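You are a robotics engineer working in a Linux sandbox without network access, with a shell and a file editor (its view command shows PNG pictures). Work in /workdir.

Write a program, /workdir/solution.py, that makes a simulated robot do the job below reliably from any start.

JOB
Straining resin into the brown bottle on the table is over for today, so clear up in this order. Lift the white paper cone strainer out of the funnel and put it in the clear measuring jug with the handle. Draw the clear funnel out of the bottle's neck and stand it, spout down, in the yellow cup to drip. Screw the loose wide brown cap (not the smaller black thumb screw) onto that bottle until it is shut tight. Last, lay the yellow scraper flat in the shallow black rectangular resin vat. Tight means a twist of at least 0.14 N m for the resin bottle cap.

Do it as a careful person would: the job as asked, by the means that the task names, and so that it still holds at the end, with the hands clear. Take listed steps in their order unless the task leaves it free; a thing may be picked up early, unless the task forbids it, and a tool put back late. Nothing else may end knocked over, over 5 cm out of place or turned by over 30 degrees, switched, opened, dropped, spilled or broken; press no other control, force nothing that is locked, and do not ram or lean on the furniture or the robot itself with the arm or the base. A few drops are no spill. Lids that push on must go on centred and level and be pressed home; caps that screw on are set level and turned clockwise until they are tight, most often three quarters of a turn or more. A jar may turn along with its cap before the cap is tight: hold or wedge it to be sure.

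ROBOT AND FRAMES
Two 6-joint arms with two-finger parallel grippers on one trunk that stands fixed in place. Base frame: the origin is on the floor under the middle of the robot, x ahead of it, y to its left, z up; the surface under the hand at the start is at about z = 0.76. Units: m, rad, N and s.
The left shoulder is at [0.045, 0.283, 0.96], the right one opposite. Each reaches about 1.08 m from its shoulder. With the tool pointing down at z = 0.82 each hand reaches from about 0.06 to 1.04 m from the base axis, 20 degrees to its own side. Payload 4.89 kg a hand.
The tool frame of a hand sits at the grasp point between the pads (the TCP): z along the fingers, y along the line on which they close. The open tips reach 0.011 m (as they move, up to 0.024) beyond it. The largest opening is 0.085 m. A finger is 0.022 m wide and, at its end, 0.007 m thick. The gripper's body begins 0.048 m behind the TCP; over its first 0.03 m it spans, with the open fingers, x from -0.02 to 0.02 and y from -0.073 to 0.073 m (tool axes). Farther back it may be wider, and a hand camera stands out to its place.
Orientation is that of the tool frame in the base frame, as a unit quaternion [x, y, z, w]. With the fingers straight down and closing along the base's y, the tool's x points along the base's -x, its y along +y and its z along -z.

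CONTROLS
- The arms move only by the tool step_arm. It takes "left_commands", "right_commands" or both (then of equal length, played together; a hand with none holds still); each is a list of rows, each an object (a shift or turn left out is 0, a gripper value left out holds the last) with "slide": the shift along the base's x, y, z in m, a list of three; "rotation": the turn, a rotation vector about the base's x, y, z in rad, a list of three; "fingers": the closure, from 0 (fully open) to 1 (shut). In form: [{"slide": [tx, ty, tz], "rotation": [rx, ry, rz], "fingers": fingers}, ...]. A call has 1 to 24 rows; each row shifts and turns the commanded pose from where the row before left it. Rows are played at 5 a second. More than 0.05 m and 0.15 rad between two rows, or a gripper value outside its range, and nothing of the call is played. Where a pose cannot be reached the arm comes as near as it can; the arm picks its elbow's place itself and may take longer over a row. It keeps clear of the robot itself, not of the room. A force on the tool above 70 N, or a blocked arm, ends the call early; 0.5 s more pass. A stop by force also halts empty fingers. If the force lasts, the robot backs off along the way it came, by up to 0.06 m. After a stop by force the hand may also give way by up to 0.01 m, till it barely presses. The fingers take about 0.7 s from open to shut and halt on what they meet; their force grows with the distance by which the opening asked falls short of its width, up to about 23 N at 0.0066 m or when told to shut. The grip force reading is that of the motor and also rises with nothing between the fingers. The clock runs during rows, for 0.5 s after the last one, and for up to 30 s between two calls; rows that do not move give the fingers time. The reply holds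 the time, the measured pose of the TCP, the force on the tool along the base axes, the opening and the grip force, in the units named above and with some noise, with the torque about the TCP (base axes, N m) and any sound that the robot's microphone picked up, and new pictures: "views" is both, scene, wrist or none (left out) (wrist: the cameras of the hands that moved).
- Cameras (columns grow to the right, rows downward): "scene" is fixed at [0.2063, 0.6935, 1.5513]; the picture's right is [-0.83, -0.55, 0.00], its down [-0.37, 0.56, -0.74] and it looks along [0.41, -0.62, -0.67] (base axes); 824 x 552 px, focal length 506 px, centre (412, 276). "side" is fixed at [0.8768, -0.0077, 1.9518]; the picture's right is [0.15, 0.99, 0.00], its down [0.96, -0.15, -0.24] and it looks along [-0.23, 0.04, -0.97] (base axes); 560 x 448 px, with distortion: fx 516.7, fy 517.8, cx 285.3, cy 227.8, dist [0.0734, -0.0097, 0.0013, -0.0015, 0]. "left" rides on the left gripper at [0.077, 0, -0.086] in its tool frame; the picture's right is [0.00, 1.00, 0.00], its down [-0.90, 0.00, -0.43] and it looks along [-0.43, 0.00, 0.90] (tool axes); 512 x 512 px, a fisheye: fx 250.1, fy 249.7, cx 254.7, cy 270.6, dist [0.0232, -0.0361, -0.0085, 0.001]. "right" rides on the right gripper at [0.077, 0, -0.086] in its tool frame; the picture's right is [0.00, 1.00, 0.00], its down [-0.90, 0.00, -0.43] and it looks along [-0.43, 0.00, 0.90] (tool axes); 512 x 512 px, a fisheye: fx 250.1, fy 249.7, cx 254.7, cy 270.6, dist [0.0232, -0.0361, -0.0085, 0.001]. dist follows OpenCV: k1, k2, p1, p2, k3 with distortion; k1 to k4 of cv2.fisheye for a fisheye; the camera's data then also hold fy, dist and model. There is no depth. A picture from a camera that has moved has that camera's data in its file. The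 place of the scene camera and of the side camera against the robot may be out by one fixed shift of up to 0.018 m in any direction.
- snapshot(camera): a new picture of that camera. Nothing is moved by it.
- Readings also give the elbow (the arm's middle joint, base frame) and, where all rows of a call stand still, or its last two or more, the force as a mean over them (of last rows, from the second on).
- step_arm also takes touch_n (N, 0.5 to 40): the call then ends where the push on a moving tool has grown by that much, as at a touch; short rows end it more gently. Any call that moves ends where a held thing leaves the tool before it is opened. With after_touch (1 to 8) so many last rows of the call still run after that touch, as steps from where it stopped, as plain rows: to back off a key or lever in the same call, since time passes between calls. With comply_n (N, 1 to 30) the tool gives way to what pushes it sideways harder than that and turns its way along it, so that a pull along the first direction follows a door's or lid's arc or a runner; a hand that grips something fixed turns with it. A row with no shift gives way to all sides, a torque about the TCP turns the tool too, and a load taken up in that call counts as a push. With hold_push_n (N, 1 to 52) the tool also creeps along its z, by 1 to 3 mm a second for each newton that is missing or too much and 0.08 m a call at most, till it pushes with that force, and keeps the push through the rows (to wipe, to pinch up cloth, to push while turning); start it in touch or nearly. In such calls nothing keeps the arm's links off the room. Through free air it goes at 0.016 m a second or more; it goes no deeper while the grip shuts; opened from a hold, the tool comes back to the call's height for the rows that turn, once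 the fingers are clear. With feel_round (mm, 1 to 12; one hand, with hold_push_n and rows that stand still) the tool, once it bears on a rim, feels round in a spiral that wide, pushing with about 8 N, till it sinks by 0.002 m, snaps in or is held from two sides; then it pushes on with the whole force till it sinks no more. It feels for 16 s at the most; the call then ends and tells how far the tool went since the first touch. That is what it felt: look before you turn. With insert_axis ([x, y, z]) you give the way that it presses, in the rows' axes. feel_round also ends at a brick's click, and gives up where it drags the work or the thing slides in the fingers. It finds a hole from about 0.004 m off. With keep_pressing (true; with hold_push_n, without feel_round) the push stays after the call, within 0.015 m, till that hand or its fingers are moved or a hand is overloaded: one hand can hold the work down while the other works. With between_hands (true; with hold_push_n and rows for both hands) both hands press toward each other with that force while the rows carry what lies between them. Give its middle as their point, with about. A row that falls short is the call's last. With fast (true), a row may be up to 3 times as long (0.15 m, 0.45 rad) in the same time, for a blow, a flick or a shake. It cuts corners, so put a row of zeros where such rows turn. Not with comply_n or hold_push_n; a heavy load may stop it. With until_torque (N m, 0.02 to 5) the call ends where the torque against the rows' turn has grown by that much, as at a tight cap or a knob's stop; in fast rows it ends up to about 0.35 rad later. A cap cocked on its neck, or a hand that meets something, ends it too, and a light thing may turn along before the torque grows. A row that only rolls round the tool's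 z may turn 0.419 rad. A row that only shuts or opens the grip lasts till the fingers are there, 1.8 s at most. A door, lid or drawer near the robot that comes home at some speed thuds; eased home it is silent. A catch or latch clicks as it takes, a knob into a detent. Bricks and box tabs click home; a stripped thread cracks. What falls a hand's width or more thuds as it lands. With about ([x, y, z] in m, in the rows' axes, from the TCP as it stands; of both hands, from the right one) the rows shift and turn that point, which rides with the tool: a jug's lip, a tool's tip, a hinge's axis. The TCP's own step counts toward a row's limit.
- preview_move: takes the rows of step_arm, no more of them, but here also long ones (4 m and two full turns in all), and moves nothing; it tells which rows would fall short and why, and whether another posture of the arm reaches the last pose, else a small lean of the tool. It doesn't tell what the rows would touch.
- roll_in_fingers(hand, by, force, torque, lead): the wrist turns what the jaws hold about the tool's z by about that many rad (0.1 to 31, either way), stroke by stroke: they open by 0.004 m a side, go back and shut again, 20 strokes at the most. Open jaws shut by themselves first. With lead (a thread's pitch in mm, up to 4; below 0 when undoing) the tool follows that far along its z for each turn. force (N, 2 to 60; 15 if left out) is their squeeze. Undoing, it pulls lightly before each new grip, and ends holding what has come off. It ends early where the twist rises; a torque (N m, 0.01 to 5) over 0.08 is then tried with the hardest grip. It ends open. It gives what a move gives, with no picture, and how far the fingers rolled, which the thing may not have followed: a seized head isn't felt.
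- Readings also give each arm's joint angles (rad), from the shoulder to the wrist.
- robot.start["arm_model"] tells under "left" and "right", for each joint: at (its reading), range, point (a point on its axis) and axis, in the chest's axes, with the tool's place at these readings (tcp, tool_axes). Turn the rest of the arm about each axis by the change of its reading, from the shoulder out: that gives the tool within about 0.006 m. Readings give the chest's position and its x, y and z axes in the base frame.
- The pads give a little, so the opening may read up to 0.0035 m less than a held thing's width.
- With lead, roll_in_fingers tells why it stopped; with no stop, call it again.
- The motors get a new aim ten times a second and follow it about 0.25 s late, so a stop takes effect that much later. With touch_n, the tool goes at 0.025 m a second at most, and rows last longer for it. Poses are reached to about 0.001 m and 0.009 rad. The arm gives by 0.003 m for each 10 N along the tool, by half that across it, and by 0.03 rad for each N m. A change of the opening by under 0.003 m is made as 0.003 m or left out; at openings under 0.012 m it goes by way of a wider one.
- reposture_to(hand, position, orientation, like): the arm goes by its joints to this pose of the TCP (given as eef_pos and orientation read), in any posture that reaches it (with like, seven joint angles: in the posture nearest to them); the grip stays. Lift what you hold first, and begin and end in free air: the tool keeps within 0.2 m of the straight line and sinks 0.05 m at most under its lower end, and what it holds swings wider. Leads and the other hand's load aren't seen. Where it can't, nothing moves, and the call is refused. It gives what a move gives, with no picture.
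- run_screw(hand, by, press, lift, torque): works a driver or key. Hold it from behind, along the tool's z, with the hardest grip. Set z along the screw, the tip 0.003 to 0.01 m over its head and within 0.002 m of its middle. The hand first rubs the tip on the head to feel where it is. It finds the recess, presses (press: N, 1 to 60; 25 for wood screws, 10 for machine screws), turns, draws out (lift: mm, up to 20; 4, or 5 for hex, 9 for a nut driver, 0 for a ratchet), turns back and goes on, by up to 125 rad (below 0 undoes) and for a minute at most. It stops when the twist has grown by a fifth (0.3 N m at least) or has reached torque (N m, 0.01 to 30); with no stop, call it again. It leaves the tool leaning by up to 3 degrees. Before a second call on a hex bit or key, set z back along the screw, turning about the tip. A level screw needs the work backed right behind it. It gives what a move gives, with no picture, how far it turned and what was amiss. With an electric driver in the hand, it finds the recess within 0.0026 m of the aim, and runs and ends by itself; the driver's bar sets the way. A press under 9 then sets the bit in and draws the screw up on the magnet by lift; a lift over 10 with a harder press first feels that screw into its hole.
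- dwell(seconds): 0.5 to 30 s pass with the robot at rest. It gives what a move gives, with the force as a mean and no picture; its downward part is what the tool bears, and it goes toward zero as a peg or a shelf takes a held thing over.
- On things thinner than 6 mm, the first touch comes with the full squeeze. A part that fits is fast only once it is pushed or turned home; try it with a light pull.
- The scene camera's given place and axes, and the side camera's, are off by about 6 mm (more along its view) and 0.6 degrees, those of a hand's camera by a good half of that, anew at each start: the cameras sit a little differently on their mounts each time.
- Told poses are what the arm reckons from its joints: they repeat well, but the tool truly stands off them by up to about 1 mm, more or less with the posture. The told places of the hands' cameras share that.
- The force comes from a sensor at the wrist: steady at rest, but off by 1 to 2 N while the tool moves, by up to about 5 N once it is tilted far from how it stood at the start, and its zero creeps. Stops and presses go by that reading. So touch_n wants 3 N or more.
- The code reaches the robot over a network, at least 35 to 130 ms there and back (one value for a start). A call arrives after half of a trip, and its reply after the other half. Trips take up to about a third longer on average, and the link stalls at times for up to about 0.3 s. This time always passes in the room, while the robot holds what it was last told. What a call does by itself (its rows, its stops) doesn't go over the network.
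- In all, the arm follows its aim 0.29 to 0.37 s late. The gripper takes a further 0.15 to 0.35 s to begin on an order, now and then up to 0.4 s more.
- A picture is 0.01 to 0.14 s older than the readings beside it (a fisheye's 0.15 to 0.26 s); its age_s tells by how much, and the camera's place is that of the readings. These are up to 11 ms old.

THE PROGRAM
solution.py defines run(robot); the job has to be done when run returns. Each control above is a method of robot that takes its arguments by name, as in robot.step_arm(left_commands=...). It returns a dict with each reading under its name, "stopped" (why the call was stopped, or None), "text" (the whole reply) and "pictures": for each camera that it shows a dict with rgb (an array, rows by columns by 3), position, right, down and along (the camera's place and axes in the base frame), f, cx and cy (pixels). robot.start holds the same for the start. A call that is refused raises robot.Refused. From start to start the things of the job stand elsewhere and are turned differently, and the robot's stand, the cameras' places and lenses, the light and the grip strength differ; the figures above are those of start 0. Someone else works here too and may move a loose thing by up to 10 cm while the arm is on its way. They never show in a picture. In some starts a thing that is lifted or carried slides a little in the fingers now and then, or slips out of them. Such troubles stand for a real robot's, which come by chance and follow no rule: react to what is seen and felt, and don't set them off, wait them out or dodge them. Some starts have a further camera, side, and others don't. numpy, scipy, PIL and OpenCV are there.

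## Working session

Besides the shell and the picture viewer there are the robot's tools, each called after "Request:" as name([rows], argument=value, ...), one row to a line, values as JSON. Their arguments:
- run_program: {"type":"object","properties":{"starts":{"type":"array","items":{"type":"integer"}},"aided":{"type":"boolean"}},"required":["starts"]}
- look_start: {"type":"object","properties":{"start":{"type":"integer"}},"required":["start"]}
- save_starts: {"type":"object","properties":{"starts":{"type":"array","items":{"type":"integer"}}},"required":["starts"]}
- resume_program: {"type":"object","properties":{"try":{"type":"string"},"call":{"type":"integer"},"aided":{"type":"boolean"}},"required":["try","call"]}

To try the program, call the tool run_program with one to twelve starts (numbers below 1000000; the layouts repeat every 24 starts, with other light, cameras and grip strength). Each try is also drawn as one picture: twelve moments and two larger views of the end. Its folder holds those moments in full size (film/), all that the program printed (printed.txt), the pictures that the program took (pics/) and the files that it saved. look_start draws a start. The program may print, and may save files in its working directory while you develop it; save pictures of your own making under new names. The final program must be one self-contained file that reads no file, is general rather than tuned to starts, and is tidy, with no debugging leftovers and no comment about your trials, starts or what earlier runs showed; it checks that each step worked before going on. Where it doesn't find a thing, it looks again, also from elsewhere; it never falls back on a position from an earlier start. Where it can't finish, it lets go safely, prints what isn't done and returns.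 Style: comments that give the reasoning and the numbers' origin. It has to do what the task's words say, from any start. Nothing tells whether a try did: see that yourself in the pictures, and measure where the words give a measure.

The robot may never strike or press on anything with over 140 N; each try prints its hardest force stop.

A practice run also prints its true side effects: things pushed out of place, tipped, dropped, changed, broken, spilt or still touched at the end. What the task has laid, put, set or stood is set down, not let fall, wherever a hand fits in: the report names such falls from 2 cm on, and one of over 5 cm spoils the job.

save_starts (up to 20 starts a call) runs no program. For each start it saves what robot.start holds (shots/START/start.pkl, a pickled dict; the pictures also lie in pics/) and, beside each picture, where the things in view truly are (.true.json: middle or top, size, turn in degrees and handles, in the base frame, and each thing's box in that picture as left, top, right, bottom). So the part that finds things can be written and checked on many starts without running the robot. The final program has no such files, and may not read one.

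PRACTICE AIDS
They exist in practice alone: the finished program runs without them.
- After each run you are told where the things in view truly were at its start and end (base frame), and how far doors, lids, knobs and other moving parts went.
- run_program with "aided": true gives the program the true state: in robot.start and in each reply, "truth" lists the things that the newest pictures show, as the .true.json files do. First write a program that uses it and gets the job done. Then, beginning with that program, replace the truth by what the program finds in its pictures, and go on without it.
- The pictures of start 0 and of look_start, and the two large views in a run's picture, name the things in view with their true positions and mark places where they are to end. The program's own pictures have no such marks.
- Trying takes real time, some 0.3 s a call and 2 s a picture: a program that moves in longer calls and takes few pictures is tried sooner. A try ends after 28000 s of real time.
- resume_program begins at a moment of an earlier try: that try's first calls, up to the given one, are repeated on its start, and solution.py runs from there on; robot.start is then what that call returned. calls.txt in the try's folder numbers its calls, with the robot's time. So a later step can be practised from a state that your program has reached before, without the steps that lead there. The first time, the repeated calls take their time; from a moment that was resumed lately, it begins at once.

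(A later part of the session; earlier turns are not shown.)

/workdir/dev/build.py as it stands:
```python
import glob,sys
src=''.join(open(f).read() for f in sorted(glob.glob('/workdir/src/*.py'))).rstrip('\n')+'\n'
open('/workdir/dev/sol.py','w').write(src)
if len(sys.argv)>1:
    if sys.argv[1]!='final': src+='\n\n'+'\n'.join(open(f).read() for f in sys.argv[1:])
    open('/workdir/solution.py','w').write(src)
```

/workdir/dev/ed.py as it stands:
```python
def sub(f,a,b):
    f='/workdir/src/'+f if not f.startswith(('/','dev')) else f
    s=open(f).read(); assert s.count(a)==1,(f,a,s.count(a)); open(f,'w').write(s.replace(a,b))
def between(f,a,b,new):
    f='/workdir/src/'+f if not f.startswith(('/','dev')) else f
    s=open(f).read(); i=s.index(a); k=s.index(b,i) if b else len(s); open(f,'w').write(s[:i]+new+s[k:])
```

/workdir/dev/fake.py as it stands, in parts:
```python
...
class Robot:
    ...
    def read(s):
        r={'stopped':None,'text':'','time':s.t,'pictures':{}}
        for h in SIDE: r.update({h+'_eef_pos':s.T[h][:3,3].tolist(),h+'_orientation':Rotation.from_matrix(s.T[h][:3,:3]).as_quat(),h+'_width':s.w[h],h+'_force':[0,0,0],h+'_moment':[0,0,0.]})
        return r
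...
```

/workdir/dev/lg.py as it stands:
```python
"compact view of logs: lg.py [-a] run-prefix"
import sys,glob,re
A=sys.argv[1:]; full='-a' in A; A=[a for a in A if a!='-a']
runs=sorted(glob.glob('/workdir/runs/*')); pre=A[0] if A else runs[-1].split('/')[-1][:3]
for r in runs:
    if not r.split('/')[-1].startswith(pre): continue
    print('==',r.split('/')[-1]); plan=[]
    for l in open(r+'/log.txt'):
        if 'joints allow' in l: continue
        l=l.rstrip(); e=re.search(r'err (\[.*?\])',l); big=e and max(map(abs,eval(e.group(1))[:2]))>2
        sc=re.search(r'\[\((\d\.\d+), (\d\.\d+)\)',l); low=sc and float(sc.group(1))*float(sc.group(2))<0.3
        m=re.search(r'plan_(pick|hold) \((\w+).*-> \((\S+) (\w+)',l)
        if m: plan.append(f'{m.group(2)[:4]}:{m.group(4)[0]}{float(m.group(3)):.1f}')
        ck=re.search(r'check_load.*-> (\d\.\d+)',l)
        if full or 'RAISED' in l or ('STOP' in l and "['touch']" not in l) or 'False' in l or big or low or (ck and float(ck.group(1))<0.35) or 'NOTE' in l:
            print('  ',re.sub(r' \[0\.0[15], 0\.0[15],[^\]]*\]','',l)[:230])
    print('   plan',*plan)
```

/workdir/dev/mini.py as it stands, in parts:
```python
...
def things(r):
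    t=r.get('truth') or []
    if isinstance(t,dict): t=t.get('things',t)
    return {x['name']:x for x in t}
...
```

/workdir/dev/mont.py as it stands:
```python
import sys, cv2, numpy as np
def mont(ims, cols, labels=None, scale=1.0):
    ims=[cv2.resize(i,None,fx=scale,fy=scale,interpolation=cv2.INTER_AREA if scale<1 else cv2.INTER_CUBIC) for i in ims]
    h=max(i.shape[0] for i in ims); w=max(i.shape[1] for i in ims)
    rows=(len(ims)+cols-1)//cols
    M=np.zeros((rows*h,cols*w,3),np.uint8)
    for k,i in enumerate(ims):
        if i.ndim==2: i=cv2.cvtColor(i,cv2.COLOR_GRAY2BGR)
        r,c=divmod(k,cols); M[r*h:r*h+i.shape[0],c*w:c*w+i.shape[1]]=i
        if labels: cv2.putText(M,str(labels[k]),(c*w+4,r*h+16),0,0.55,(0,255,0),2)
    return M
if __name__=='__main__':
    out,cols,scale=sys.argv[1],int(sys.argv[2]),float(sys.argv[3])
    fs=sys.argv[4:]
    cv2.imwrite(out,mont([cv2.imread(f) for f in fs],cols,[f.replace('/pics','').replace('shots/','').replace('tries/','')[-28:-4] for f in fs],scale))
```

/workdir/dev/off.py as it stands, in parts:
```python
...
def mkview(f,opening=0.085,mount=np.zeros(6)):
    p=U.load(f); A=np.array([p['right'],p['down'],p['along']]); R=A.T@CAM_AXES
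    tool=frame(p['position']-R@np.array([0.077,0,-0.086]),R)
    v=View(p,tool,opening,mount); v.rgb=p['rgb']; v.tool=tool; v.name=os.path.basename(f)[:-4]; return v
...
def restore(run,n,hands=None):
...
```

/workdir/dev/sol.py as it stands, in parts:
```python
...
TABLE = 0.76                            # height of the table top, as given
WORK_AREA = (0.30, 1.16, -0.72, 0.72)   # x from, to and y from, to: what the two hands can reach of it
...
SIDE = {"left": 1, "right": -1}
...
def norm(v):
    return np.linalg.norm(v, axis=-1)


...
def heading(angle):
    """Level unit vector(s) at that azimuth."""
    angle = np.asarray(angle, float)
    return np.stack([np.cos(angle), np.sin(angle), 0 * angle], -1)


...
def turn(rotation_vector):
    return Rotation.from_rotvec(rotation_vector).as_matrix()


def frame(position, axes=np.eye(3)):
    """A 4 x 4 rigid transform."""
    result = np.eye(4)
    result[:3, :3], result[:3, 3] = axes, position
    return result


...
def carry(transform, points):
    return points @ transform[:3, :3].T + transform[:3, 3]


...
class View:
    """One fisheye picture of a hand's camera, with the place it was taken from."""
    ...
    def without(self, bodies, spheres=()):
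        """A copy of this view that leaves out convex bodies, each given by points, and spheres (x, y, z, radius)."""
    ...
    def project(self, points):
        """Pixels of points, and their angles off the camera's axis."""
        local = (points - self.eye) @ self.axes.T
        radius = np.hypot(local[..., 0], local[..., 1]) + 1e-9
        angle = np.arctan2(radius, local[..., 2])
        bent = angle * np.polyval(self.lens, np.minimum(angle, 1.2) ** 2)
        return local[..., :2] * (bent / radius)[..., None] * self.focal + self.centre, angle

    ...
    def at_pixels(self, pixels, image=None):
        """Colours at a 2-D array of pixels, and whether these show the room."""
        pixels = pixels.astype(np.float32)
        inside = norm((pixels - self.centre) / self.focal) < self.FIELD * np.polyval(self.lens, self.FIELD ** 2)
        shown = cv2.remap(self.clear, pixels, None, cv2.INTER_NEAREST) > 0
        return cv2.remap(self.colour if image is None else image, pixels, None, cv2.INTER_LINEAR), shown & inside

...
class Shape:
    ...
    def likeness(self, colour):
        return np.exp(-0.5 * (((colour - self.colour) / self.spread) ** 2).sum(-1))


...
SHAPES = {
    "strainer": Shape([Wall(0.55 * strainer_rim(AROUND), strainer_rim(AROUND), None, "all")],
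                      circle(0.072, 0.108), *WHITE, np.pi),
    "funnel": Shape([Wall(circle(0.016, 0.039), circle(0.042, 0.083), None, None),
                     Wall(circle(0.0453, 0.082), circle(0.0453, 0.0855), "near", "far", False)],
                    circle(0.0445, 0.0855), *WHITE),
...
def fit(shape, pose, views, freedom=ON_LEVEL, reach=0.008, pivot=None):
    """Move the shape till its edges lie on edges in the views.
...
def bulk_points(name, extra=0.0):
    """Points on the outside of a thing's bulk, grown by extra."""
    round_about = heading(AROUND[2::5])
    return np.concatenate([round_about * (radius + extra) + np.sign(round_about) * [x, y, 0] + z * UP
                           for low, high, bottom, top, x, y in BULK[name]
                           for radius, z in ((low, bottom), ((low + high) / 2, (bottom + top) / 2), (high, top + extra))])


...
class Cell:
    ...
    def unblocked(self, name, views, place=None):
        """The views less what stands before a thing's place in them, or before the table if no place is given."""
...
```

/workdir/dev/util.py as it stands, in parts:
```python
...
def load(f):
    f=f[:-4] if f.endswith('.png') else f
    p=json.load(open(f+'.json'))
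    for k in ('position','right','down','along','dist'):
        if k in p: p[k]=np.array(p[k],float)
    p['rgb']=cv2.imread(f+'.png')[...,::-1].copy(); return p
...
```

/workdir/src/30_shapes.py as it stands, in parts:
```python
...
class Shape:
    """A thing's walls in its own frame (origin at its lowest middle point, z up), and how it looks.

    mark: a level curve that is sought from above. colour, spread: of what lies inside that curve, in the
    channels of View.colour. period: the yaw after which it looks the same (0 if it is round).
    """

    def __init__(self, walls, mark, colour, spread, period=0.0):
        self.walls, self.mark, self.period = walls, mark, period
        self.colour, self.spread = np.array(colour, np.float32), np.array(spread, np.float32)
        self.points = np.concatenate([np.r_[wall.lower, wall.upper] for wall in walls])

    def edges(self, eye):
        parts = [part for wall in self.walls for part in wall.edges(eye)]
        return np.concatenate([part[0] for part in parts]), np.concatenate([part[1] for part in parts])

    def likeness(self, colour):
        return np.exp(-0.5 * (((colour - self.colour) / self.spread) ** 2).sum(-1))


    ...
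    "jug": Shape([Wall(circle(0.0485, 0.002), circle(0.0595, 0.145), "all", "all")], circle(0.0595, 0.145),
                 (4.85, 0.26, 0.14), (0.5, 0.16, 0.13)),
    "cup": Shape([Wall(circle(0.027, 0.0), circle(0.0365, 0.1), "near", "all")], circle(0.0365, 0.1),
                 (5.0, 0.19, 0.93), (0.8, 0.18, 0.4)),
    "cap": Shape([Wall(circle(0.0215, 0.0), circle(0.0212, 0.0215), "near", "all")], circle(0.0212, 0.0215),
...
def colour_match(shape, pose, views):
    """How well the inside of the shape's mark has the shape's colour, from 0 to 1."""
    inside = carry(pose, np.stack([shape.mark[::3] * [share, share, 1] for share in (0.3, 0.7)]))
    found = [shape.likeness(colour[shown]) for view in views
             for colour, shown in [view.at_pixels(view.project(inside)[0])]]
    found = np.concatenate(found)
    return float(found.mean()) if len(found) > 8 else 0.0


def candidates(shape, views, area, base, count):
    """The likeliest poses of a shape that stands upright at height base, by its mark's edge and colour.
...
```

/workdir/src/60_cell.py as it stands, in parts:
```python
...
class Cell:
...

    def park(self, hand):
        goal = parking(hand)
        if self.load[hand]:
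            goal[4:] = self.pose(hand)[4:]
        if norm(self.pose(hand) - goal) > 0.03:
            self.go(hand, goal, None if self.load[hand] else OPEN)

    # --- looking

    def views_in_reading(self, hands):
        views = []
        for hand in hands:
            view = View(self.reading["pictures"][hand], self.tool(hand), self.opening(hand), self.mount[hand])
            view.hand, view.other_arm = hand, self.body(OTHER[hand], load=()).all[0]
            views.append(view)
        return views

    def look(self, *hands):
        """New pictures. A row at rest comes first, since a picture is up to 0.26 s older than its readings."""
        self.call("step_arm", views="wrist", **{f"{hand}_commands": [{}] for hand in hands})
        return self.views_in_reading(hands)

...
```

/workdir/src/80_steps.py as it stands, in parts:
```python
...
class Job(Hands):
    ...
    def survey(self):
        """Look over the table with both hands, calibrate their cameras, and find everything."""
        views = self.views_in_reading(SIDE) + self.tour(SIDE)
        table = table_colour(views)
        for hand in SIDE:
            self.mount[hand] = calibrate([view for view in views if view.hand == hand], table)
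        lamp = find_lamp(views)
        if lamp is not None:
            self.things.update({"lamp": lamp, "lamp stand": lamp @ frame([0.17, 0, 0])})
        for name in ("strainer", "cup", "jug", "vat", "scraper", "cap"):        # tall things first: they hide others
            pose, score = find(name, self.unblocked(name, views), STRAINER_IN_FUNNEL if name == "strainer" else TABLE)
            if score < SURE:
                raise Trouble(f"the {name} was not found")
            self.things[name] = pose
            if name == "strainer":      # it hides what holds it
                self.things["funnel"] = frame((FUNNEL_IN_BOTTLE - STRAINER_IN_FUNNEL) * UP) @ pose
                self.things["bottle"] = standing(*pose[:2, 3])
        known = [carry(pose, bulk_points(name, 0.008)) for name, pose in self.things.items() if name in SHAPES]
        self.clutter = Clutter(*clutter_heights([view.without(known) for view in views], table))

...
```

View /workdir/out/m1.png

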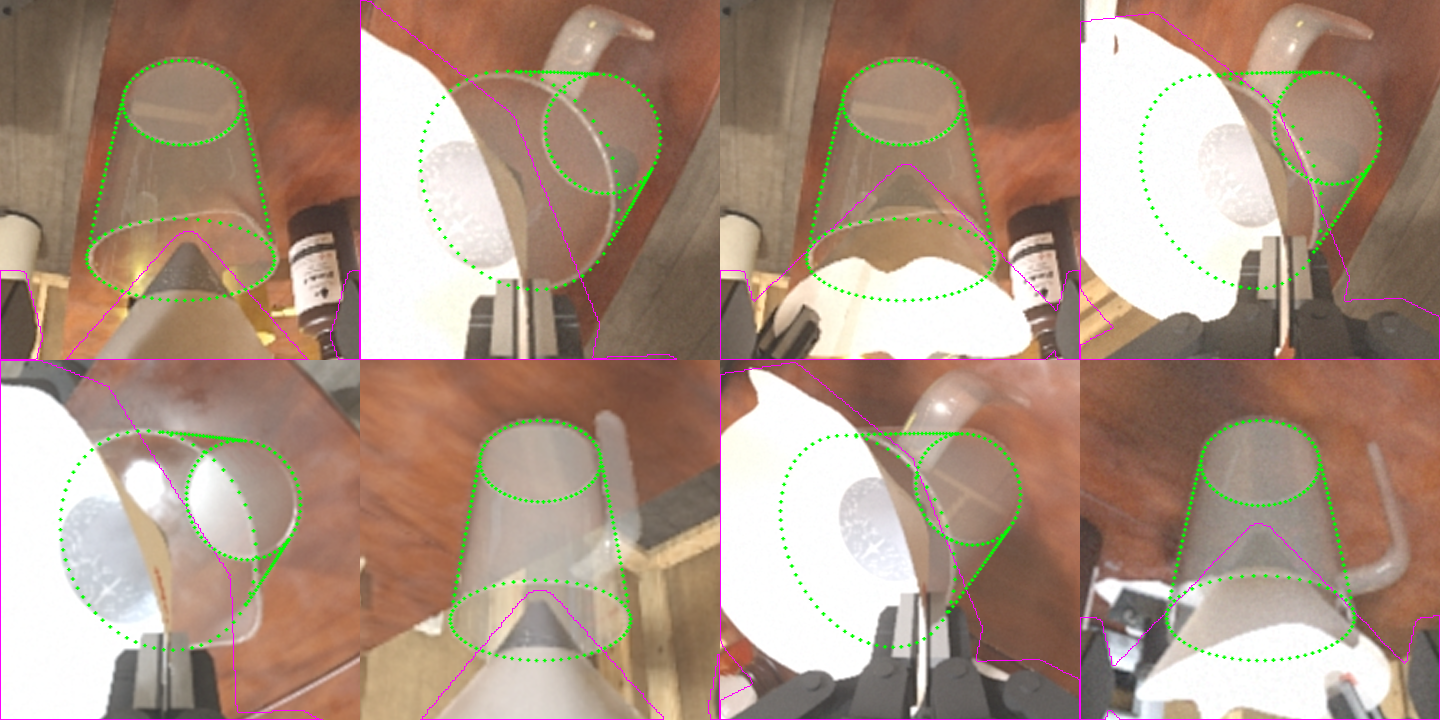

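```bash
cd /workdir && cat > /tmp/a.py <<'E'
exec(open('/workdir/dev/off.py').read())
def cm(shape,pose,views,levels):
    inside=carry(pose,np.stack([shape.mark[::3]*[s,s,l] for s in (0.3,0.7) for l in levels]))
    f=np.concatenate([c[s] for v in views for c,s in [v.at_pixels(v.project(inside)[0])]])
    return (round(float(shape.likeness(f).mean()),2) if len(f)>8 else 0),f
allc=[]
for run in ['019_start%d'%k for k in (2,3,4,5,6)]:
    S=pickle.load(open(f'/workdir/runs/{run}/state.pkl','rb'))
    for n in [k for k in sorted(S) if k>19][:5]:
        j,V=restore(run,n)
        if len(V)<2: continue
        p=j.things['jug']; W=j.unblocked('jug',V,p); q,s=fit(SHAPES['jug'],p,W)
        o=[cm(SHAPES['jug'],q,W,L)[0] for L in ((1,),(1,.55,.1),(.5,.1))]
        allc.append(cm(SHAPES['jug'],q,W,(.5,.1))[1])
        F=[]
        for a in range(6):
            p2=frame(0.07*heading(a))@p; q2,s2=fit(SHAPES['jug'],p2,W); F.append((round(s2,2),cm(SHAPES['jug'],q2,W,(1,.55,.1))[0]))
        print(run,n,round(s,2),o,'false',sorted(F,key=lambda x:-x[0]*x[1])[:2],np.median(allc[-1],0).round(2))
a=np.concatenate(allc); print(np.percentile(a,[10,50,90],axis=0).round(2))
E
python /tmp/a.py
```

```text
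019_start2 23 0.61 [0.52, 0.74, 0.84] false [(0.17, 0.46), (0.13, 0.59)] [4.84 0.23 0.18]
019_start2 26 0.6 [0.53, 0.8, 0.84] false [(0.16, 0.55), (0.15, 0.49)] [4.79 0.24 0.18]
019_start2 28 0.61 [0, 0.85, 0.85] false [(0.17, 0.57), (0.15, 0.54)] [4.87 0.23 0.18]
019_start2 33 0.74 [0.41, 0.62, 0.74] false [(0.32, 0.57), (0.16, 0.37)] [4.92 0.27 0.21]
019_start3 23 0.51 [0.54, 0.52, 0.51] false [(0.22, 0.46), (0.18, 0.53)] [5.   0.1  0.07]
019_start3 26 0.5 [0.64, 0.55, 0.55] false [(0.21, 0.46), (0.19, 0.4)] [4.98 0.1  0.07]
019_start3 28 0.48 [0, 0.54, 0.54] false [(0.22, 0.45), (0.11, 0.54)] [5.06 0.1  0.08]
019_start3 33 0.61 [0.81, 0.66, 0.61] false [(0.25, 0.49), (0.16, 0.66)] [5.03 0.13 0.09]
019_start4 23 0.47 [0.62, 0.64, 0.64] false [(0.17, 0.57), (0.12, 0.42)] [5.03 0.17 0.09]
019_start4 26 0.45 [0.61, 0.62, 0.64] false [(0.2, 0.5), (0.12, 0.4)] [5.02 0.16 0.1 ]
019_start4 28 0.52 [0, 0.65, 0.64] false [(0.21, 0.49), (0.1, 0.52)] [4.95 0.15 0.09]
019_start4 32 0.64 [0, 0.61, 0.61] false [(0.24, 0.73), (0.29, 0.53)] [5.04 0.14 0.09]
019_start5 22 0.52 [0.86, 0.78, 0.77] false [(0.15, 0.52), (0.12, 0.63)] [4.85 0.17 0.11]
019_start5 25 0.53 [0.86, 0.75, 0.75] false [(0.19, 0.6), (0.15, 0.48)] [4.85 0.17 0.11]
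019_start5 27 0.52 [0, 0.74, 0.74] false [(0.14, 0.57), (0.17, 0.43)] [4.84 0.13 0.11]
019_start5 31 0.68 [0.82, 0.82, 0.83] false [(0.21, 0.6), (0.16, 0.6)] [4.94 0.17 0.14]
019_start6 22 0.51 [0.59, 0.67, 0.71] false [(0.2, 0.58), (0.18, 0.5)] [4.89 0.15 0.09]
019_start6 25 0.49 [0.58, 0.69, 0.7] false [(0.25, 0.44), (0.16, 0.51)] [4.9  0.15 0.09]
019_start6 27 0.38 [0, 0.69, 0.68] false [(0.2, 0.41), (0.15, 0.5)] [4.91 0.13 0.1 ]
019_start6 31 0.68 [0, 0.8, 0.79] false [(0.51, 0.62), (0.44, 0.58)] [4.93 0.16 0.12]
[[4.75 0.08 0.06]
 [4.91 0.17 0.11]
 [5.13 0.27 0.19]]
```

```bash
cd /workdir && cat > /tmp/e.py <<'E'
exec(open('/workdir/dev/ed.py').read())
sub('30_shapes.py','''    channels of View.colour. period: the yaw after which it looks the same (0 if it is round).
    """

    def __init__(self, walls, mark, colour, spread, period=0.0):
        self.walls, self.mark, self.period = walls, mark, period
''','''    channels of View.colour. period: the yaw after which it looks the same (0 if it is round).
    levels: the shares of the mark's height at which that colour shows.
    """

    def __init__(self, walls, mark, colour, spread, period=0.0, levels=(1.0,)):
        self.walls, self.mark, self.period = walls, mark, period
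        self.inside = np.stack([mark[::3] * [share, share, level] for share in (0.3, 0.7) for level in levels])
''')
sub('30_shapes.py','''(4.85, 0.26, 0.14), (0.5, 0.16, 0.13)),''','''(4.9, 0.21, 0.13), (0.5, 0.16, 0.13), levels=(1.0, 0.55, 0.1)),''')
sub('30_shapes.py','''(5.0, 0.19, 0.93), (0.8, 0.18, 0.4)),''','''(5.0, 0.19, 0.93), (0.8, 0.18, 0.4), levels=(1.0, 0.55, 0.1)),''')
sub('30_shapes.py','''    """How well the inside of the shape's mark has the shape's colour, from 0 to 1."""
    inside = carry(pose, np.stack([shape.mark[::3] * [share, share, 1] for share in (0.3, 0.7)]))
    found = [shape.likeness(colour[shown]) for view in views
             for colour, shown in [view.at_pixels(view.project(inside)[0])]]
''','''    """How well the inside of the shape has the shape's colour, from 0 to 1."""
    found = [shape.likeness(colour[shown]) for view in views
             for colour, shown in [view.at_pixels(view.project(carry(pose, shape.inside))[0])]]
''')
sub('80_steps.py','''        for hand in SIDE:
            self.park(hand)
        views = self.look(*SIDE)
''','''        self.park_both()
        views = self.look(*SIDE)
''')
sub('80_steps.py','''        for hand in SIDE:
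            job.park(hand)
''','''        job.park_both()
''')
sub('60_cell.py','''    # --- looking
''','''    def park_both(self):
        """One arm may stand in the other's way, so the first gets a second turn."""
        with contextlib.suppress(NoWay):
            self.park("left")
        self.park("right")
        self.park("left")

    # --- looking
''')
E
python /tmp/e.py && cat > /tmp/a.py <<'E'
exec(open('/workdir/dev/off.py').read())
for r in sorted(glob.glob('/workdir/runs/01[89]_*')):
    run=r.split('/')[-1]
    if not os.path.exists(r+'/survey.pkl'): continue
    sv=pickle.load(open(r+'/survey.pkl','rb')); V=[mkview(f,0.085,sv[3][h]) for h in SIDE for f in sorted(glob.glob(f'{r}/pics/*_{h}.png'))[:6]]
    V=[v.without([carry(sv[0][n],bulk_points(n)) for n in ('strainer','funnel','bottle')]) for v in V]
    o=[]
    for name in ('cup','jug'):
        sh=SHAPES[name]; R=[]
        for g in candidates(sh,V,WORK_AREA,TABLE,4):
            p,s=fit(sh,g,V); R.append((round(s*colour_match(sh,p,V),2),int(1000*norm((p-sv[0][name])[:2,3]))))
        o.append(sorted(R)[::-1][:3])
    print(run,*o)
E
python /tmp/a.py
```

```text
018_start1 [(0.53, 0)] [(0.6, 0)]
018_start2 [(0.6, 0)] [(0.45, 0), (0.11, 586), (0.11, 549)]
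018_start3 [(0.57, 0)] [(0.41, 0), (0.08, 499)]
018_start4 [(0.49, 0)] [(0.46, 0), (0.09, 496)]
018_start5 [(0.66, 0)] [(0.52, 0)]
018_start6 [(0.61, 0)] [(0.51, 0), (0.09, 429)]
019_start2 [(0.59, 0)] [(0.45, 0), (0.11, 586), (0.11, 547)]
019_start3 [(0.57, 0)] [(0.39, 0), (0.19, 1158), (0.08, 500)]
019_start4 [(0.49, 0)] [(0.45, 0), (0.1, 499)]
019_start5 [(0.66, 0)] [(0.53, 0)]
019_start6 [(0.61, 0)] [(0.51, 0), (0.08, 428)]
```

```bash
cd /workdir && python dev/build.py dev/hook.py
```

```text
(no output)
```

Request:
run_program(starts=[2,3,4,5,6,7], aided=true)

```text
start 2: the program ran to its end; ended at 218 s after 93 calls; force stops 0; side effects: none; picture: runs/020_start2/film.png
truly, at the start (base frame, m): paint strainer middle [0.655, 0.124, 0.98], turned -81.0 degrees; measuring jug middle [0.455, 0.243, 0.832], turned -96.0 degrees; funnel middle [0.656, 0.12, 0.934], turned -81.0 degrees; plastic beaker top [0.624, -0.033, 0.764], turned 77.0 degrees; grey resin bottle middle [0.655, 0.124, 0.844], turned -123.0 degrees; plastic scraper middle [0.725, -0.166, 0.765], turned -177.0 degrees; vat top [0.555, -0.23, 0.764], turned -75.0 degrees; plastic cup middle [0.624, -0.033, 0.81], turned 77.0 degrees; resin vat middle [0.555, -0.23, 0.773], turned -75.0 degrees
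truly, at the end (base frame, m): paint strainer middle [0.458, 0.258, 0.889], turned -73.0 degrees; measuring jug middle [0.455, 0.243, 0.832], turned -96.0 degrees; funnel middle [0.623, -0.04, 0.835], turned -73.0 degrees; plastic beaker top [0.624, -0.033, 0.764], turned 77.0 degrees; grey resin bottle middle [0.653, 0.124, 0.844], turned -122.0 degrees; plastic scraper middle [0.725, -0.166, 0.765], turned -177.0 degrees; vat top [0.555, -0.23, 0.764], turned -75.0 degrees; resin bottle cap middle [0.653, 0.124, 0.926], turned -90.0 degrees; plastic cup middle [0.624, -0.033, 0.81], turned 77.0 degrees; left table drawer middle [0.6, 0.266, 0.658], slid to 0.0 (shut 0.0, open 0.33); crumpled paper towel middle [0.842, 0.259, 0.765], its own corners [[0.836, 0.328, 0.764], [0.783, 0.251, 0.76], [0.863, 0.115, 0.766], [0.886, 0.267, 0.76]], 82% lying open; build plate middle [0.869, 0.226, 0.804], turned -75.0 degrees; plate thumb screw middle [0.891, -0.011, 0.768], turned -90.0 degrees; resin vat middle [0.555, -0.23, 0.773], turned -75.0 degrees; printer clean button middle [0.957, 0.191, 0.782], slid to -0.0 (shut 0.0, open 0.002); printer print button middle [0.962, 0.165, 0.782], slid to -0.0 (shut 0.0, open 0.002)
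truly, parts that move: spray trigger turns from 0 (shut) to 26 (open) degrees: -0 at the start, -0 to -0 on the way, -0 at the end; easel back leg turns from 0 (shut) to 34 (open) degrees: -0 at the start, -0 to -0 on the way, -0 at the end; lamp swing arm turns from 0 (shut) to 80 (open) degrees: 0 at the start, 0 to 0 on the way, 0 at the end; left table drawer slides from 0 (shut) to 330 (open) mm: 0 at the start, 0 to 0 on the way, 0 at the end; printer print button slides from 0 (shut) to 2 (open) mm: -0 at the start, -0 to -0 on the way, -0 at the end; printer clean button slides from 0 (shut) to 2 (open) mm: -0 at the start, -0 to -0 on the way, -0 at the end; middle table drawer slides from 0 (shut) to 330 (open) mm: 0 at the start, 0 to 0 on the way, 0 at the end; printer power switch slides from 0 (shut) to 9 (open) mm: -0 at the start, -0 to -0 on the way, -0 at the end
Not done: the bottle is not where it was

start 3: the program ran to its end; ended at 345 s after 131 calls; force stops 0; side effects: none; picture: runs/020_start3/film.png
truly, at the start (base frame, m): paint strainer middle [0.814, 0.066, 0.98], turned -145.0 degrees; measuring jug middle [0.658, 0.497, 0.832], turned -165.0 degrees; funnel middle [0.81, 0.063, 0.934], turned -145.0 degrees; plastic beaker top [0.659, 0.065, 0.764], turned 150.0 degrees; grey resin bottle middle [0.814, 0.066, 0.844], turned 173.0 degrees; plastic scraper middle [0.757, -0.113, 0.765], turned 126.0 degrees; vat top [0.885, -0.307, 0.764], turned 5.0 degrees; plastic cup middle [0.659, 0.065, 0.81], turned 150.0 degrees
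truly, at the end (base frame, m): paint strainer middle [0.673, 0.502, 0.889], turned -144.0 degrees; measuring jug middle [0.658, 0.497, 0.832], turned -165.0 degrees; funnel middle [0.655, 0.065, 0.835], turned -143.0 degrees; plastic beaker top [0.659, 0.064, 0.764], turned 151.0 degrees; grey resin bottle middle [0.814, 0.065, 0.844], turned 168.0 degrees; plastic scraper middle [0.886, -0.308, 0.767], turned -175.0 degrees; vat top [0.885, -0.307, 0.764], turned 5.0 degrees
truly, parts that move: spray trigger turns from 0 (shut) to 26 (open) degrees: -0 at the start, -0 to -0 on the way, -0 at the end; left vat clamp turns from 0 (shut) to 90 (open) degrees: 0 at the start, 0 to 0 on the way, 0 at the end; easel back leg turns from 0 (shut) to 34 (open) degrees: -0 at the start, -0 to -0 on the way, -0 at the end; printer carriage slides from -88 (shut) to 55 (open) mm: -0 at the start, -0 to -0 on the way, -0 at the end; right vat clamp turns from 0 (shut) to 90 (open) degrees: 0 at the start, 0 to 0 on the way, 0 at the end; printer print button slides from 0 (shut) to 2 (open) mm: -0 at the start, -0 to -0 on the way, -0 at the end; printer power switch slides from 0 (shut) to 9 (open) mm: -0 at the start, -0 to -0 on the way, -0 at the end; printer clean button slides from 0 (shut) to 2 (open) mm: -0 at the start, -0 to -0 on the way, -0 at the end

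start 4: the program ran to its end; ended at 220 s after 92 calls; force stops 0; side effects: none; picture: runs/020_start4/film.png
truly, at the start (base frame, m): paint strainer middle [0.728, 0.108, 0.98], turned -89.0 degrees; measuring jug middle [0.627, 0.401, 0.832], turned -82.0 degrees; funnel middle [0.728, 0.104, 0.934], turned -89.0 degrees; plastic beaker top [0.534, -0.043, 0.764], turned -36.0 degrees; grey resin bottle middle [0.728, 0.108, 0.844], turned -130.0 degrees; plastic scraper middle [0.855, -0.093, 0.765], turned -103.0 degrees; vat top [0.727, -0.281, 0.764], turned -1.0 degrees; plastic cup middle [0.534, -0.043, 0.81], turned -36.0 degrees; resin vat middle [0.727, -0.281, 0.773], turned -1.0 degrees
truly, at the end (base frame, m): paint strainer middle [0.626, 0.417, 0.889], turned -91.0 degrees; measuring jug middle [0.627, 0.401, 0.832], turned -82.0 degrees; funnel middle [0.531, -0.047, 0.835], turned -90.0 degrees; plastic beaker top [0.534, -0.043, 0.764], turned -36.0 degrees; grey resin bottle middle [0.729, 0.108, 0.844], turned -130.0 degrees; plastic scraper middle [0.855, -0.093, 0.765], turned -103.0 degrees; vat top [0.727, -0.281, 0.764], turned -1.0 degrees; resin bottle cap middle [0.729, 0.108, 0.926], turned -90.0 degrees; plastic cup middle [0.534, -0.043, 0.81], turned -36.0 degrees; left table drawer middle [0.7, 0.316, 0.658], slid to 0.0 (shut 0.0, open 0.33); crumpled paper towel middle [0.942, 0.309, 0.765], its own corners [[0.936, 0.378, 0.764], [0.883, 0.301, 0.76], [0.963, 0.165, 0.766], [0.986, 0.317, 0.76]], 82% lying open; build plate middle [0.969, 0.276, 0.804], turned -75.0 degrees; middle table drawer middle [0.7, -0.187, 0.658], slid to 0.0 (shut 0.0, open 0.33); plate thumb screw middle [0.991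, 0.039, 0.768], turned -90.0 degrees; resin vat middle [0.727, -0.281, 0.773], turned -1.0 degrees
truly, parts that move: spray trigger turns from 0 (shut) to 26 (open) degrees: -0 at the start, -0 to -0 on the way, -0 at the end; left table drawer slides from 0 (shut) to 330 (open) mm: 0 at the start, 0 to 0 on the way, 0 at the end; middle table drawer slides from 0 (shut) to 330 (open) mm: 0 at the start, 0 to 0 on the way, 0 at the end; easel back leg turns from 0 (shut) to 34 (open) degrees: -0 at the start, -0 to -0 on the way, -0 at the end; printer print button slides from 0 (shut) to 2 (open) mm: -0 at the start, -0 to -0 on the way, -0 at the end; printer power switch slides from 0 (shut) to 9 (open) mm: -0 at the start, -0 to -0 on the way, -0 at the end; right vat clamp turns from 0 (shut) to 90 (open) degrees: 0 at the start, 0 to 0 on the way, 0 at the end; printer clean button slides from 0 (shut) to 2 (open) mm: -0 at the start, -0 to -0 on the way, -0 at the end
Not done: the bottle is not where it was

start 5: the program ran to its end; ended at 373 s after 147 calls; force stops 0; side effects: none; picture: runs/020_start5/film.png
truly, at the start (base frame, m): paint strainer middle [0.754, 0.099, 0.98], turned -164.0 degrees; measuring jug middle [0.501, 0.224, 0.832], turned -94.0 degrees; funnel middle [0.75, 0.098, 0.934], turned -164.0 degrees; plastic beaker top [0.643, 0.099, 0.764], turned -160.0 degrees; grey resin bottle middle [0.754, 0.099, 0.844], turned 154.0 degrees; plastic scraper middle [0.693, -0.083, 0.765], turned -129.0 degrees; vat top [0.555, -0.34, 0.764], turned 149.0 degrees; plastic cup middle [0.643, 0.099, 0.81], turned -160.0 degrees
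truly, at the end (base frame, m): paint strainer middle [0.506, 0.235, 0.891], turned -160.0 degrees; measuring jug middle [0.504, 0.227, 0.832], turned -99.0 degrees; funnel middle [0.636, 0.098, 0.835], turned -180.0 degrees; plastic beaker top [0.643, 0.099, 0.764], turned -160.0 degrees; grey resin bottle middle [0.754, 0.096, 0.844], turned 154.0 degrees; plastic scraper middle [0.554, -0.341, 0.767], turned 146.0 degrees; vat top [0.555, -0.34, 0.764], turned 149.0 degrees; resin vat middle [0.555, -0.34, 0.773], turned 149.0 degrees; wash tub lid middle [0.765, -0.462, 0.852], turned -90.0 degrees; middle table drawer middle [0.65, -0.187, 0.658], slid to 0.0 (shut 0.0, open 0.33); alcohol wash tub middle [0.765, -0.462, 0.802], turned -90.0 degrees; spray trigger middle [0.871, -0.416, 0.924], turned to -0.0 degrees (shut 0.0, open 26.0); notebook middle [0.765, -0.097, 0.642], turned 0.0 degrees; plastic cup middle [0.643, 0.099, 0.81], turned -160.0 degrees; resin bottle cap middle [0.754, 0.096, 0.921], turned -172.0 degrees; alcohol spray bottle middle [0.895, -0.43, 0.865], turned -30.0 degrees
truly, parts that move: spray trigger turns from 0 (shut) to 26 (open) degrees: -0 at the start, -0 to -0 on the way, -0 at the end; left vat clamp turns from 0 (shut) to 90 (open) degrees: 0 at the start, 0 to 0 on the way, 0 at the end; printer carriage slides from -88 (shut) to 55 (open) mm: -0 at the start, -0 to -0 on the way, -0 at the end; right vat clamp turns from 0 (shut) to 90 (open) degrees: 0 at the start, 0 to 0 on the way, 0 at the end; printer home button slides from 0 (shut) to 2 (open) mm: -0 at the start, -0 to -0 on the way, -0 at the end; printer clean button slides from 0 (shut) to 2 (open) mm: -0 at the start, -0 to -0 on the way, -0 at the end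; printer up button slides from 0 (shut) to 2 (open) mm: -0 at the start, -0 to -0 on the way, -0 at the end; easel back leg turns from 0 (shut) to 34 (open) degrees: -0 at the start, -0 to -0 on the way, -0 at the end
Not done: the right arm was stopped: stopped in row 2 (right hand): the held thing left the tool; the commanded pose is now the measured one

start 6: the program ran to its end; ended at 311 s after 120 calls; force stops 0; side effects: none; picture: runs/020_start6/film.png
truly, at the start (base frame, m): paint strainer middle [0.896, 0.055, 0.98], turned -154.0 degrees; measuring jug middle [0.68, 0.134, 0.832], turned 165.0 degrees; funnel middle [0.892, 0.053, 0.934], turned -154.0 degrees; plastic beaker top [0.564, -0.018, 0.764], turned -52.0 degrees; grey resin bottle middle [0.896, 0.055, 0.844], turned 164.0 degrees; plastic scraper middle [0.945, -0.206, 0.765], turned -156.0 degrees; vat top [0.654, -0.296, 0.764], turned 145.0 degrees; plastic cup middle [0.564, -0.018, 0.81], turned -52.0 degrees; resin vat middle [0.654, -0.296, 0.773], turned 145.0 degrees
truly, at the end (base frame, m): paint strainer middle [0.694, 0.133, 0.891], turned -162.0 degrees; measuring jug middle [0.68, 0.134, 0.832], turned 165.0 degrees; funnel middle [0.559, -0.021, 0.835], turned -126.0 degrees; plastic beaker top [0.564, -0.018, 0.764], turned -52.0 degrees; grey resin bottle middle [0.899, 0.055, 0.844], turned 160.0 degrees; plastic scraper middle [0.653, -0.295, 0.767], turned 145.0 degrees; vat top [0.654, -0.296, 0.764], turned 145.0 degrees
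truly, parts that move: spray trigger turns from 0 (shut) to 26 (open) degrees: -0 at the start, -0 to -0 on the way, -0 at the end; printer carriage slides from -88 (shut) to 55 (open) mm: -0 at the start, -0 to -0 on the way, -0 at the end; right vat clamp turns from 0 (shut) to 90 (open) degrees: 0 at the start, 0 to 0 on the way, 0 at the end; left vat clamp turns from 0 (shut) to 90 (open) degrees: 0 at the start, 0 to 0 on the way, 0 at the end; printer clean button slides from 0 (shut) to 2 (open) mm: -0 at the start, -0 to -0 on the way, -0 at the end; printer home button slides from 0 (shut) to 2 (open) mm: -0 at the start, -0 to -0 on the way, -0 at the end; printer print button slides from 0 (shut) to 2 (open) mm: -0 at the start, -0 to -0 on the way, -0 at the end; printer up button slides from 0 (shut) to 2 (open) mm: -0 at the start, -0 to -0 on the way, -0 at the end

start 7: the program ran to its end; ended at 113 s after 39 calls; force stops 0; side effects: none; picture: runs/020_start7/film.png
truly, at the start (base frame, m): paint strainer middle [0.86, -0.191, 0.98], turned 30.0 degrees; measuring jug middle [0.678, 0.292, 0.832], turned 9.0 degrees; funnel middle [0.864, -0.189, 0.934], turned 30.0 degrees; plastic beaker top [0.607, 0.034, 0.764], turned 94.0 degrees; grey resin bottle middle [0.86, -0.191, 0.844], turned -11.0 degrees; plastic scraper middle [0.775, -0.053, 0.765], turned 108.0 degrees; vat top [0.626, -0.262, 0.764], turned -41.0 degrees; plastic cup middle [0.607, 0.034, 0.81], turned 94.0 degrees
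truly, at the end (base frame, m): paint strainer middle [0.865, -0.195, 0.98], turned 28.0 degrees; measuring jug middle [0.678, 0.292, 0.832], turned 9.0 degrees; funnel middle [0.864, -0.189, 0.934], turned 28.0 degrees; plastic beaker top [0.607, 0.034, 0.764], turned 94.0 degrees; grey resin bottle middle [0.86, -0.191, 0.844], turned -11.0 degrees; plastic scraper middle [0.775, -0.053, 0.765], turned 108.0 degrees; vat top [0.626, -0.262, 0.764], turned -41.0 degrees; lamp swing arm middle [1.043, -0.156, 1.241], turned to 0.0 degrees (shut 0.0, open 80.0); spray trigger middle [0.871, -0.416, 0.924], turned to -0.0 degrees (shut 0.0, open 26.0); resin vat middle [0.626, -0.262, 0.773], turned -41.0 degrees; wash tub lid middle [0.765, -0.462, 0.852], turned -90.0 degrees; resin bottle cap middle [0.879, -0.039, 0.771], turned -90.0 degrees; plastic cup middle [0.607, 0.034, 0.81], turned 94.0 degrees; alcohol spray bottle middle [0.895, -0.429, 0.865], turned -30.0 degrees
truly, parts that move: spray trigger turns from 0 (shut) to 26 (open) degrees: -0 at the start, -0 to -0 on the way, -0 at the end; easel back leg turns from 0 (shut) to 34 (open) degrees: -0 at the start, -0 to -0 on the way, -0 at the end; lamp swing arm turns from 0 (shut) to 80 (open) degrees: 0 at the start, 0 to 0 on the way, 0 at the end; right vat clamp turns from 0 (shut) to 90 (open) degrees: 0 at the start, 0 to 0 on the way, 0 at the end; printer power switch slides from 0 (shut) to 9 (open) mm: -0 at the start, -0 to -0 on the way, -0 at the end
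Not done: the strainer is not where it was
```

```bash
cd /workdir && python dev/lg.py | cut -c1-220 | head -70
```

```text
== 020_start2
   #28 t78 spot (jug) -> True jug [0.455, 0.255, 0.76] tilt 0 yaw 0 | err [-2, -3, 0] tilt 0 yaw -96.0 [(0.61, 0.85), (0.16, 0.55)]
   #34 t91 spot (funnel) -> True funnel [0.66, 0.126, 0.889] tilt 3 yaw 100 | err [3, 1, -2] tilt 3 yaw -82.0 [(0.8, 0.74), (0.7, 0.75)]
   #48 t117 spot (cup) -> True cup [0.621, -0.033, 0.76] tilt 0 yaw -0 | err [-3, 0, 0] tilt 0 yaw 77.0 [(0.77, 0.56), (0.22, 0.14)]
   #75 t167 spot (cap) -> True cap [0.652, 0.123, 0.916] tilt 1 yaw -0 | err [-1, -1, 1] tilt 0 yaw -90.0 [(0.69, 0.4), (0.69, 0.39)]
   #78 t175 spot (bottle) -> False bottle [0.652, 0.123, 0.76] tilt 0 yaw -0 | err [-1, -1, 0] tilt 0 yaw -122.0 [(0.53, 0.17)]
   #78 grip (right bottle . 0.085) RAISED Trouble('the bottle is not where it was')
   #78 close_bottle () RAISED Trouble('the bottle is not where it was')
   #83 t191 spot (bottle) -> False bottle [0.652, 0.123, 0.76] tilt 0 yaw -0 | err [-1, -1, 0] tilt 0 yaw -122.0 [(0.5, 0.17)]
   #83 grip (right bottle . 0.085) RAISED Trouble('the bottle is not where it was')
   #83 close_bottle () RAISED Trouble('the bottle is not where it was')
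   #88 t204 spot (bottle) -> False bottle [0.652, 0.123, 0.76] tilt 0 yaw -0 | err [-1, -1, 0] tilt 0 yaw -122.0 [(0.53, 0.16)]
   #88 grip (right bottle . 0.085) RAISED Trouble('the bottle is not where it was')
   #88 close_bottle () RAISED Trouble('the bottle is not where it was')
   #93 t218 spot (bottle) -> False bottle [0.652, 0.123, 0.76] tilt 0 yaw -0 | err [-1, -1, 0] tilt 0 yaw -122.0 [(0.52, 0.19)]
   #93 grip (right bottle . 0.085) RAISED Trouble('the bottle is not where it was')
   #93 close_bottle () RAISED Trouble('the bottle is not where it was')
   plan stra:r0.2 funn:l0.1 cap:r0.1 left:l7.7 righ:r5.7 left:l7.7 righ:r5.3 left:l7.7 righ:r5.4 left:l7.7 righ:r5.4
== 020_start3
   #18 t58 check_load (left) -> 0.670 strainer [0.814, 0.068, 1.0] tilt 2 yaw 36 | err [-3, 1, 2] tilt 4 yaw -144.0 w 0.0015
   #23 t76 spot (jug) -> True jug [0.673, 0.504, 0.76] tilt 0 yaw -0 | err [1, 3, 0] tilt 0 yaw -165.0 [(0.54, 0.66), (0.53, 0.66)]
   #48 t128 spot (cup) -> True cup [0.656, 0.064, 0.76] tilt 0 yaw -0 | err [-3, -1, 0] tilt 0 yaw 150.0 [(0.61, 0.81), (0.15, 0.32)]
   #84 t200 spot (cap 0.030) -> True cap [0.811, 0.067, 0.919] tilt 2 yaw -0 | err [-3, 1, 4] tilt 0 yaw -91.0 [(0.71, 0.49), (0.65, 0.49)]
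   #86 roll_in_fingers STOP ['fingers rolled: 7.453', 'strokes: 5', 'stopped: the twist at the wrist rose to the torque asked for'] [[0.815, 0.065, 0.94]]
   #109 t292 spot (vat) -> False vat [0.886, -0.307, 0.76] tilt 0 yaw 5 | err [1, 0, 1] tilt 0 yaw 5.0 [(0.53, 0.48), (0.54, 0.44)]
   #109 put (right) RAISED Trouble('the vat is not where it was')
   #109 move (scraper) RAISED Trouble('the vat is not where it was')
   plan stra:l0.1 funn:l0.0 cap:r1.0 left:l13.6 righ:r5.0 scra:r0.5
== 020_start4
   #9 t38 spot (strainer) -> True strainer [0.724, 0.109, 0.92] tilt 0 yaw 91 | err [-4, 1, 3] tilt 0 yaw -89.0 [(0.7, 0.96), (0.68, 0.97)]
   #11 t41 spot (strainer) -> True strainer [0.725, 0.109, 0.919] tilt 0 yaw 91 | err [-3, 1, 2] tilt 0 yaw -89.0 [(0.75, 0.96), (0.63, 0.96)]
   #23 t74 check_load (left) -> 0.506 strainer [0.624, 0.416, 0.931] tilt 0 yaw 90 | err [-3, 2, 3] tilt 3 yaw -90.0 w 0.0017
   #26 t78 check_load (left) -> 0.492 strainer [0.626, 0.421, 0.885] tilt 2 yaw 91 | err [0, 5, 0] tilt 3 yaw -90.0 w 0.0017
   #28 t82 check_load (left) -> 0.494 strainer [0.628, 0.42, 0.827] tilt 2 yaw 92 | err [0, 3, -1] tilt 2 yaw -90.0 w 0.0017
   #28 t82 spot (jug) -> True jug [0.622, 0.416, 0.76] tilt 0 yaw 0 | err [-3, 3, -1] tilt 1 yaw -82.0 [(0.52, 0.69), (0.14, 0.5)]
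   #79 t182 spot (bottle) -> False bottle [0.728, 0.109, 0.76] tilt 0 yaw 0 | err [-1, 1, 0] tilt 0 yaw -130.0 [(0.54, 0.22)]
   #79 grip (left bottle . 0.085) RAISED Trouble('the bottle is not where it was')
   #79 close_bottle () RAISED Trouble('the bottle is not where it was')
   #81 t186 spot (strainer) -> True strainer [0.628, 0.417, 0.829] tilt 4 yaw 90 | err [-3, 1, 3] tilt 3 yaw -91.0 [(0.72, 0.97), (0.59, 0.96)]
   #81 t186 spot (funnel) -> True funnel [0.53, -0.043, 0.795] tilt 3 yaw 90 | err [0, -3, 3] tilt 4 yaw -90.0 [(0.75, 0.94), (0.67, 0.94)]
   #83 t193 spot (bottle) -> False bottle [0.686, 0.149, 0.76] tilt 0 yaw 0 | err [-43, 41, 0] tilt 0 yaw -130.0 [(0.21, 0.23)]
   #83 grip (left bottle . 0.085) RAISED Trouble('the bottle is not where it was')
   #83 close_bottle () RAISED Trouble('the bottle is not where it was')
   #86 t201 spot (strainer) -> True strainer [0.627, 0.417, 0.831] tilt 4 yaw 91 | err [-4, 1, 4] tilt 3 yaw -91.0 [(0.71, 0.97), (0.59, 0.97)]
   #86 t201 spot (cap) -> True cap [0.687, 0.148, 0.915] tilt 4 yaw -0 [(0.55, 0.54), (0.5, 0.54)]
   #86 t201 spot (funnel) -> True funnel [0.532, -0.043, 0.796] tilt 3 yaw 90 | err [1, -3, 4] tilt 4 yaw -90.0 [(0.77, 0.95), (0.75, 0.95)]
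   #88 t208 spot (bottle) -> False bottle [0.686, 0.149, 0.76] tilt 0 yaw 0 | err [-43, 41, 0] tilt 0 yaw -130.0 [(0.25, 0.22)]
   #88 grip (left bottle . 0.085) RAISED Trouble('the bottle is not where it was')
   #88 close_bottle () RAISED Trouble('the bottle is not where it was')
   #90 t213 spot (strainer) -> True strainer [0.626, 0.417, 0.831] tilt 4 yaw 90 | err [-5, 1, 5] tilt 3 yaw -91.0 [(0.73, 0.97), (0.59, 0.97)]
   #90 t213 spot (funnel) -> True funnel [0.532, -0.043, 0.796] tilt 4 yaw 90 | err [1, -3, 4] tilt 4 yaw -90.0 [(0.75, 0.95), (0.74, 0.95)]
   #92 t220 spot (bottle) -> False bottle [0.686, 0.149, 0.76] tilt 0 yaw 0 | err [-43, 41, 0] tilt 0 yaw -130.0 [(0.24, 0.25)]
   #92 grip (left bottle . 0.085) RAISED Trouble('the bottle is not where it was')
   #92 close_bottle () RAISED Trouble('the bottle is not where it was')
   plan stra:l0.2 funn:r0.1 cap:r1.1 left:l2.7 righ:r4.5 left:l2.4 righ:r6.2 left:l2.4 righ:r6.2 left:l2.4 righ:r6.2
== 020_start5
   #18 t58 check_load (left) -> 0.594 strainer [0.752, 0.101, 0.992] tilt 1 yaw 16 | err [-3, 8, 6] tilt 3 yaw -164.0 w 0.0012
   #22 t70 check_load (left) -> 0.464 strainer [0.495, 0.237, 0.93] tilt 0 yaw 17 | err [-9, 6, 16] tilt 1 yaw -162.0 w 0.0017
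   #22 t70 spot (jug) -> True jug [0.504, 0.241, 0.76] tilt 0 yaw 0 | err [2, 3, 0] tilt 0 yaw -94.0 [(0.54, 0.84), (0.53, 0.84)]
   #25 t75 check_load (left) -> 0.272 strainer [0.505, 0.236, 0.886] tilt 2 yaw 19 | err [-6, 4, 15] tilt 1 yaw -161.0 w 0.0017
   #25 t75 spot (jug) -> True jug [0.504, 0.241, 0.76] tilt 0 yaw 0 | err [2, 3, 0] tilt 0 yaw -94.0 [(0.52, 0.83), (0.16, 0.49)]
   #27 t79 check_load (left) -> 0.252 strainer [0.507, 0.236, 0.837] tilt 3 yaw 19 | err [-7, 16, 5] tilt 11 yaw -160.0 w 0.0017
   #27 t79 spot (jug) -> True jug [0.506, 0.241, 0.76] tilt 0 yaw 0 | err [-1, 3, -2] tilt 2 yaw -99.0 [(0.49, 0.79), (0.17, 0.47)]
   #42 t111 spot (cup) -> True cup [0.64, 0.097, 0.76] tilt 0 yaw 0 | err [-3, -2, 0] tilt 0 yaw -160.0 [(0.71, 0.56), (0.7, 0.56)]
   #45 t115 spot (cup) -> True cup [0.64, 0.098, 0.76] tilt 0 yaw 0 | err [-3, -1, 0] tilt 0 yaw -160.0 [(0.67, 0.57), (0.19, 0.39)]
   #47 t119 spot (cup) -> True cup [0.64, 0.098, 0.76] tilt 0 yaw 0 | err [-3, -1, 0] tilt 0 yaw -160.0 [(0.67, 0.66), (0.12, 0.26)]
   #85 roll_in_fingers STOP ['fingers rolled: 7.54', 'strokes: 5', 'stopped: the twist at the wrist rose to the torque asked for'] [[0.755, 0.056, 0.94]]
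   #94 t253 spot (scraper) -> True scraper [0.693, -0.083, 0.76] tilt 0 yaw -129 | err [0, 0, 0] tilt 0 yaw -129.0 [(0.92, 0.31)]
   #106 t278 spot (vat) -> True vat [0.555, -0.339, 0.76] tilt 0 yaw 148 | err [0, 1, 1] tilt 0 yaw 149.0 [(0.56, 0.5), (0.37, 0.59)]
   #108 t281 spot (vat) -> False vat [0.555, -0.339, 0.76] tilt 0 yaw 148 | err [0, 1, 1] tilt 0 yaw 149.0 [(0.52, 0.46), (0.38, 0.61)]
```

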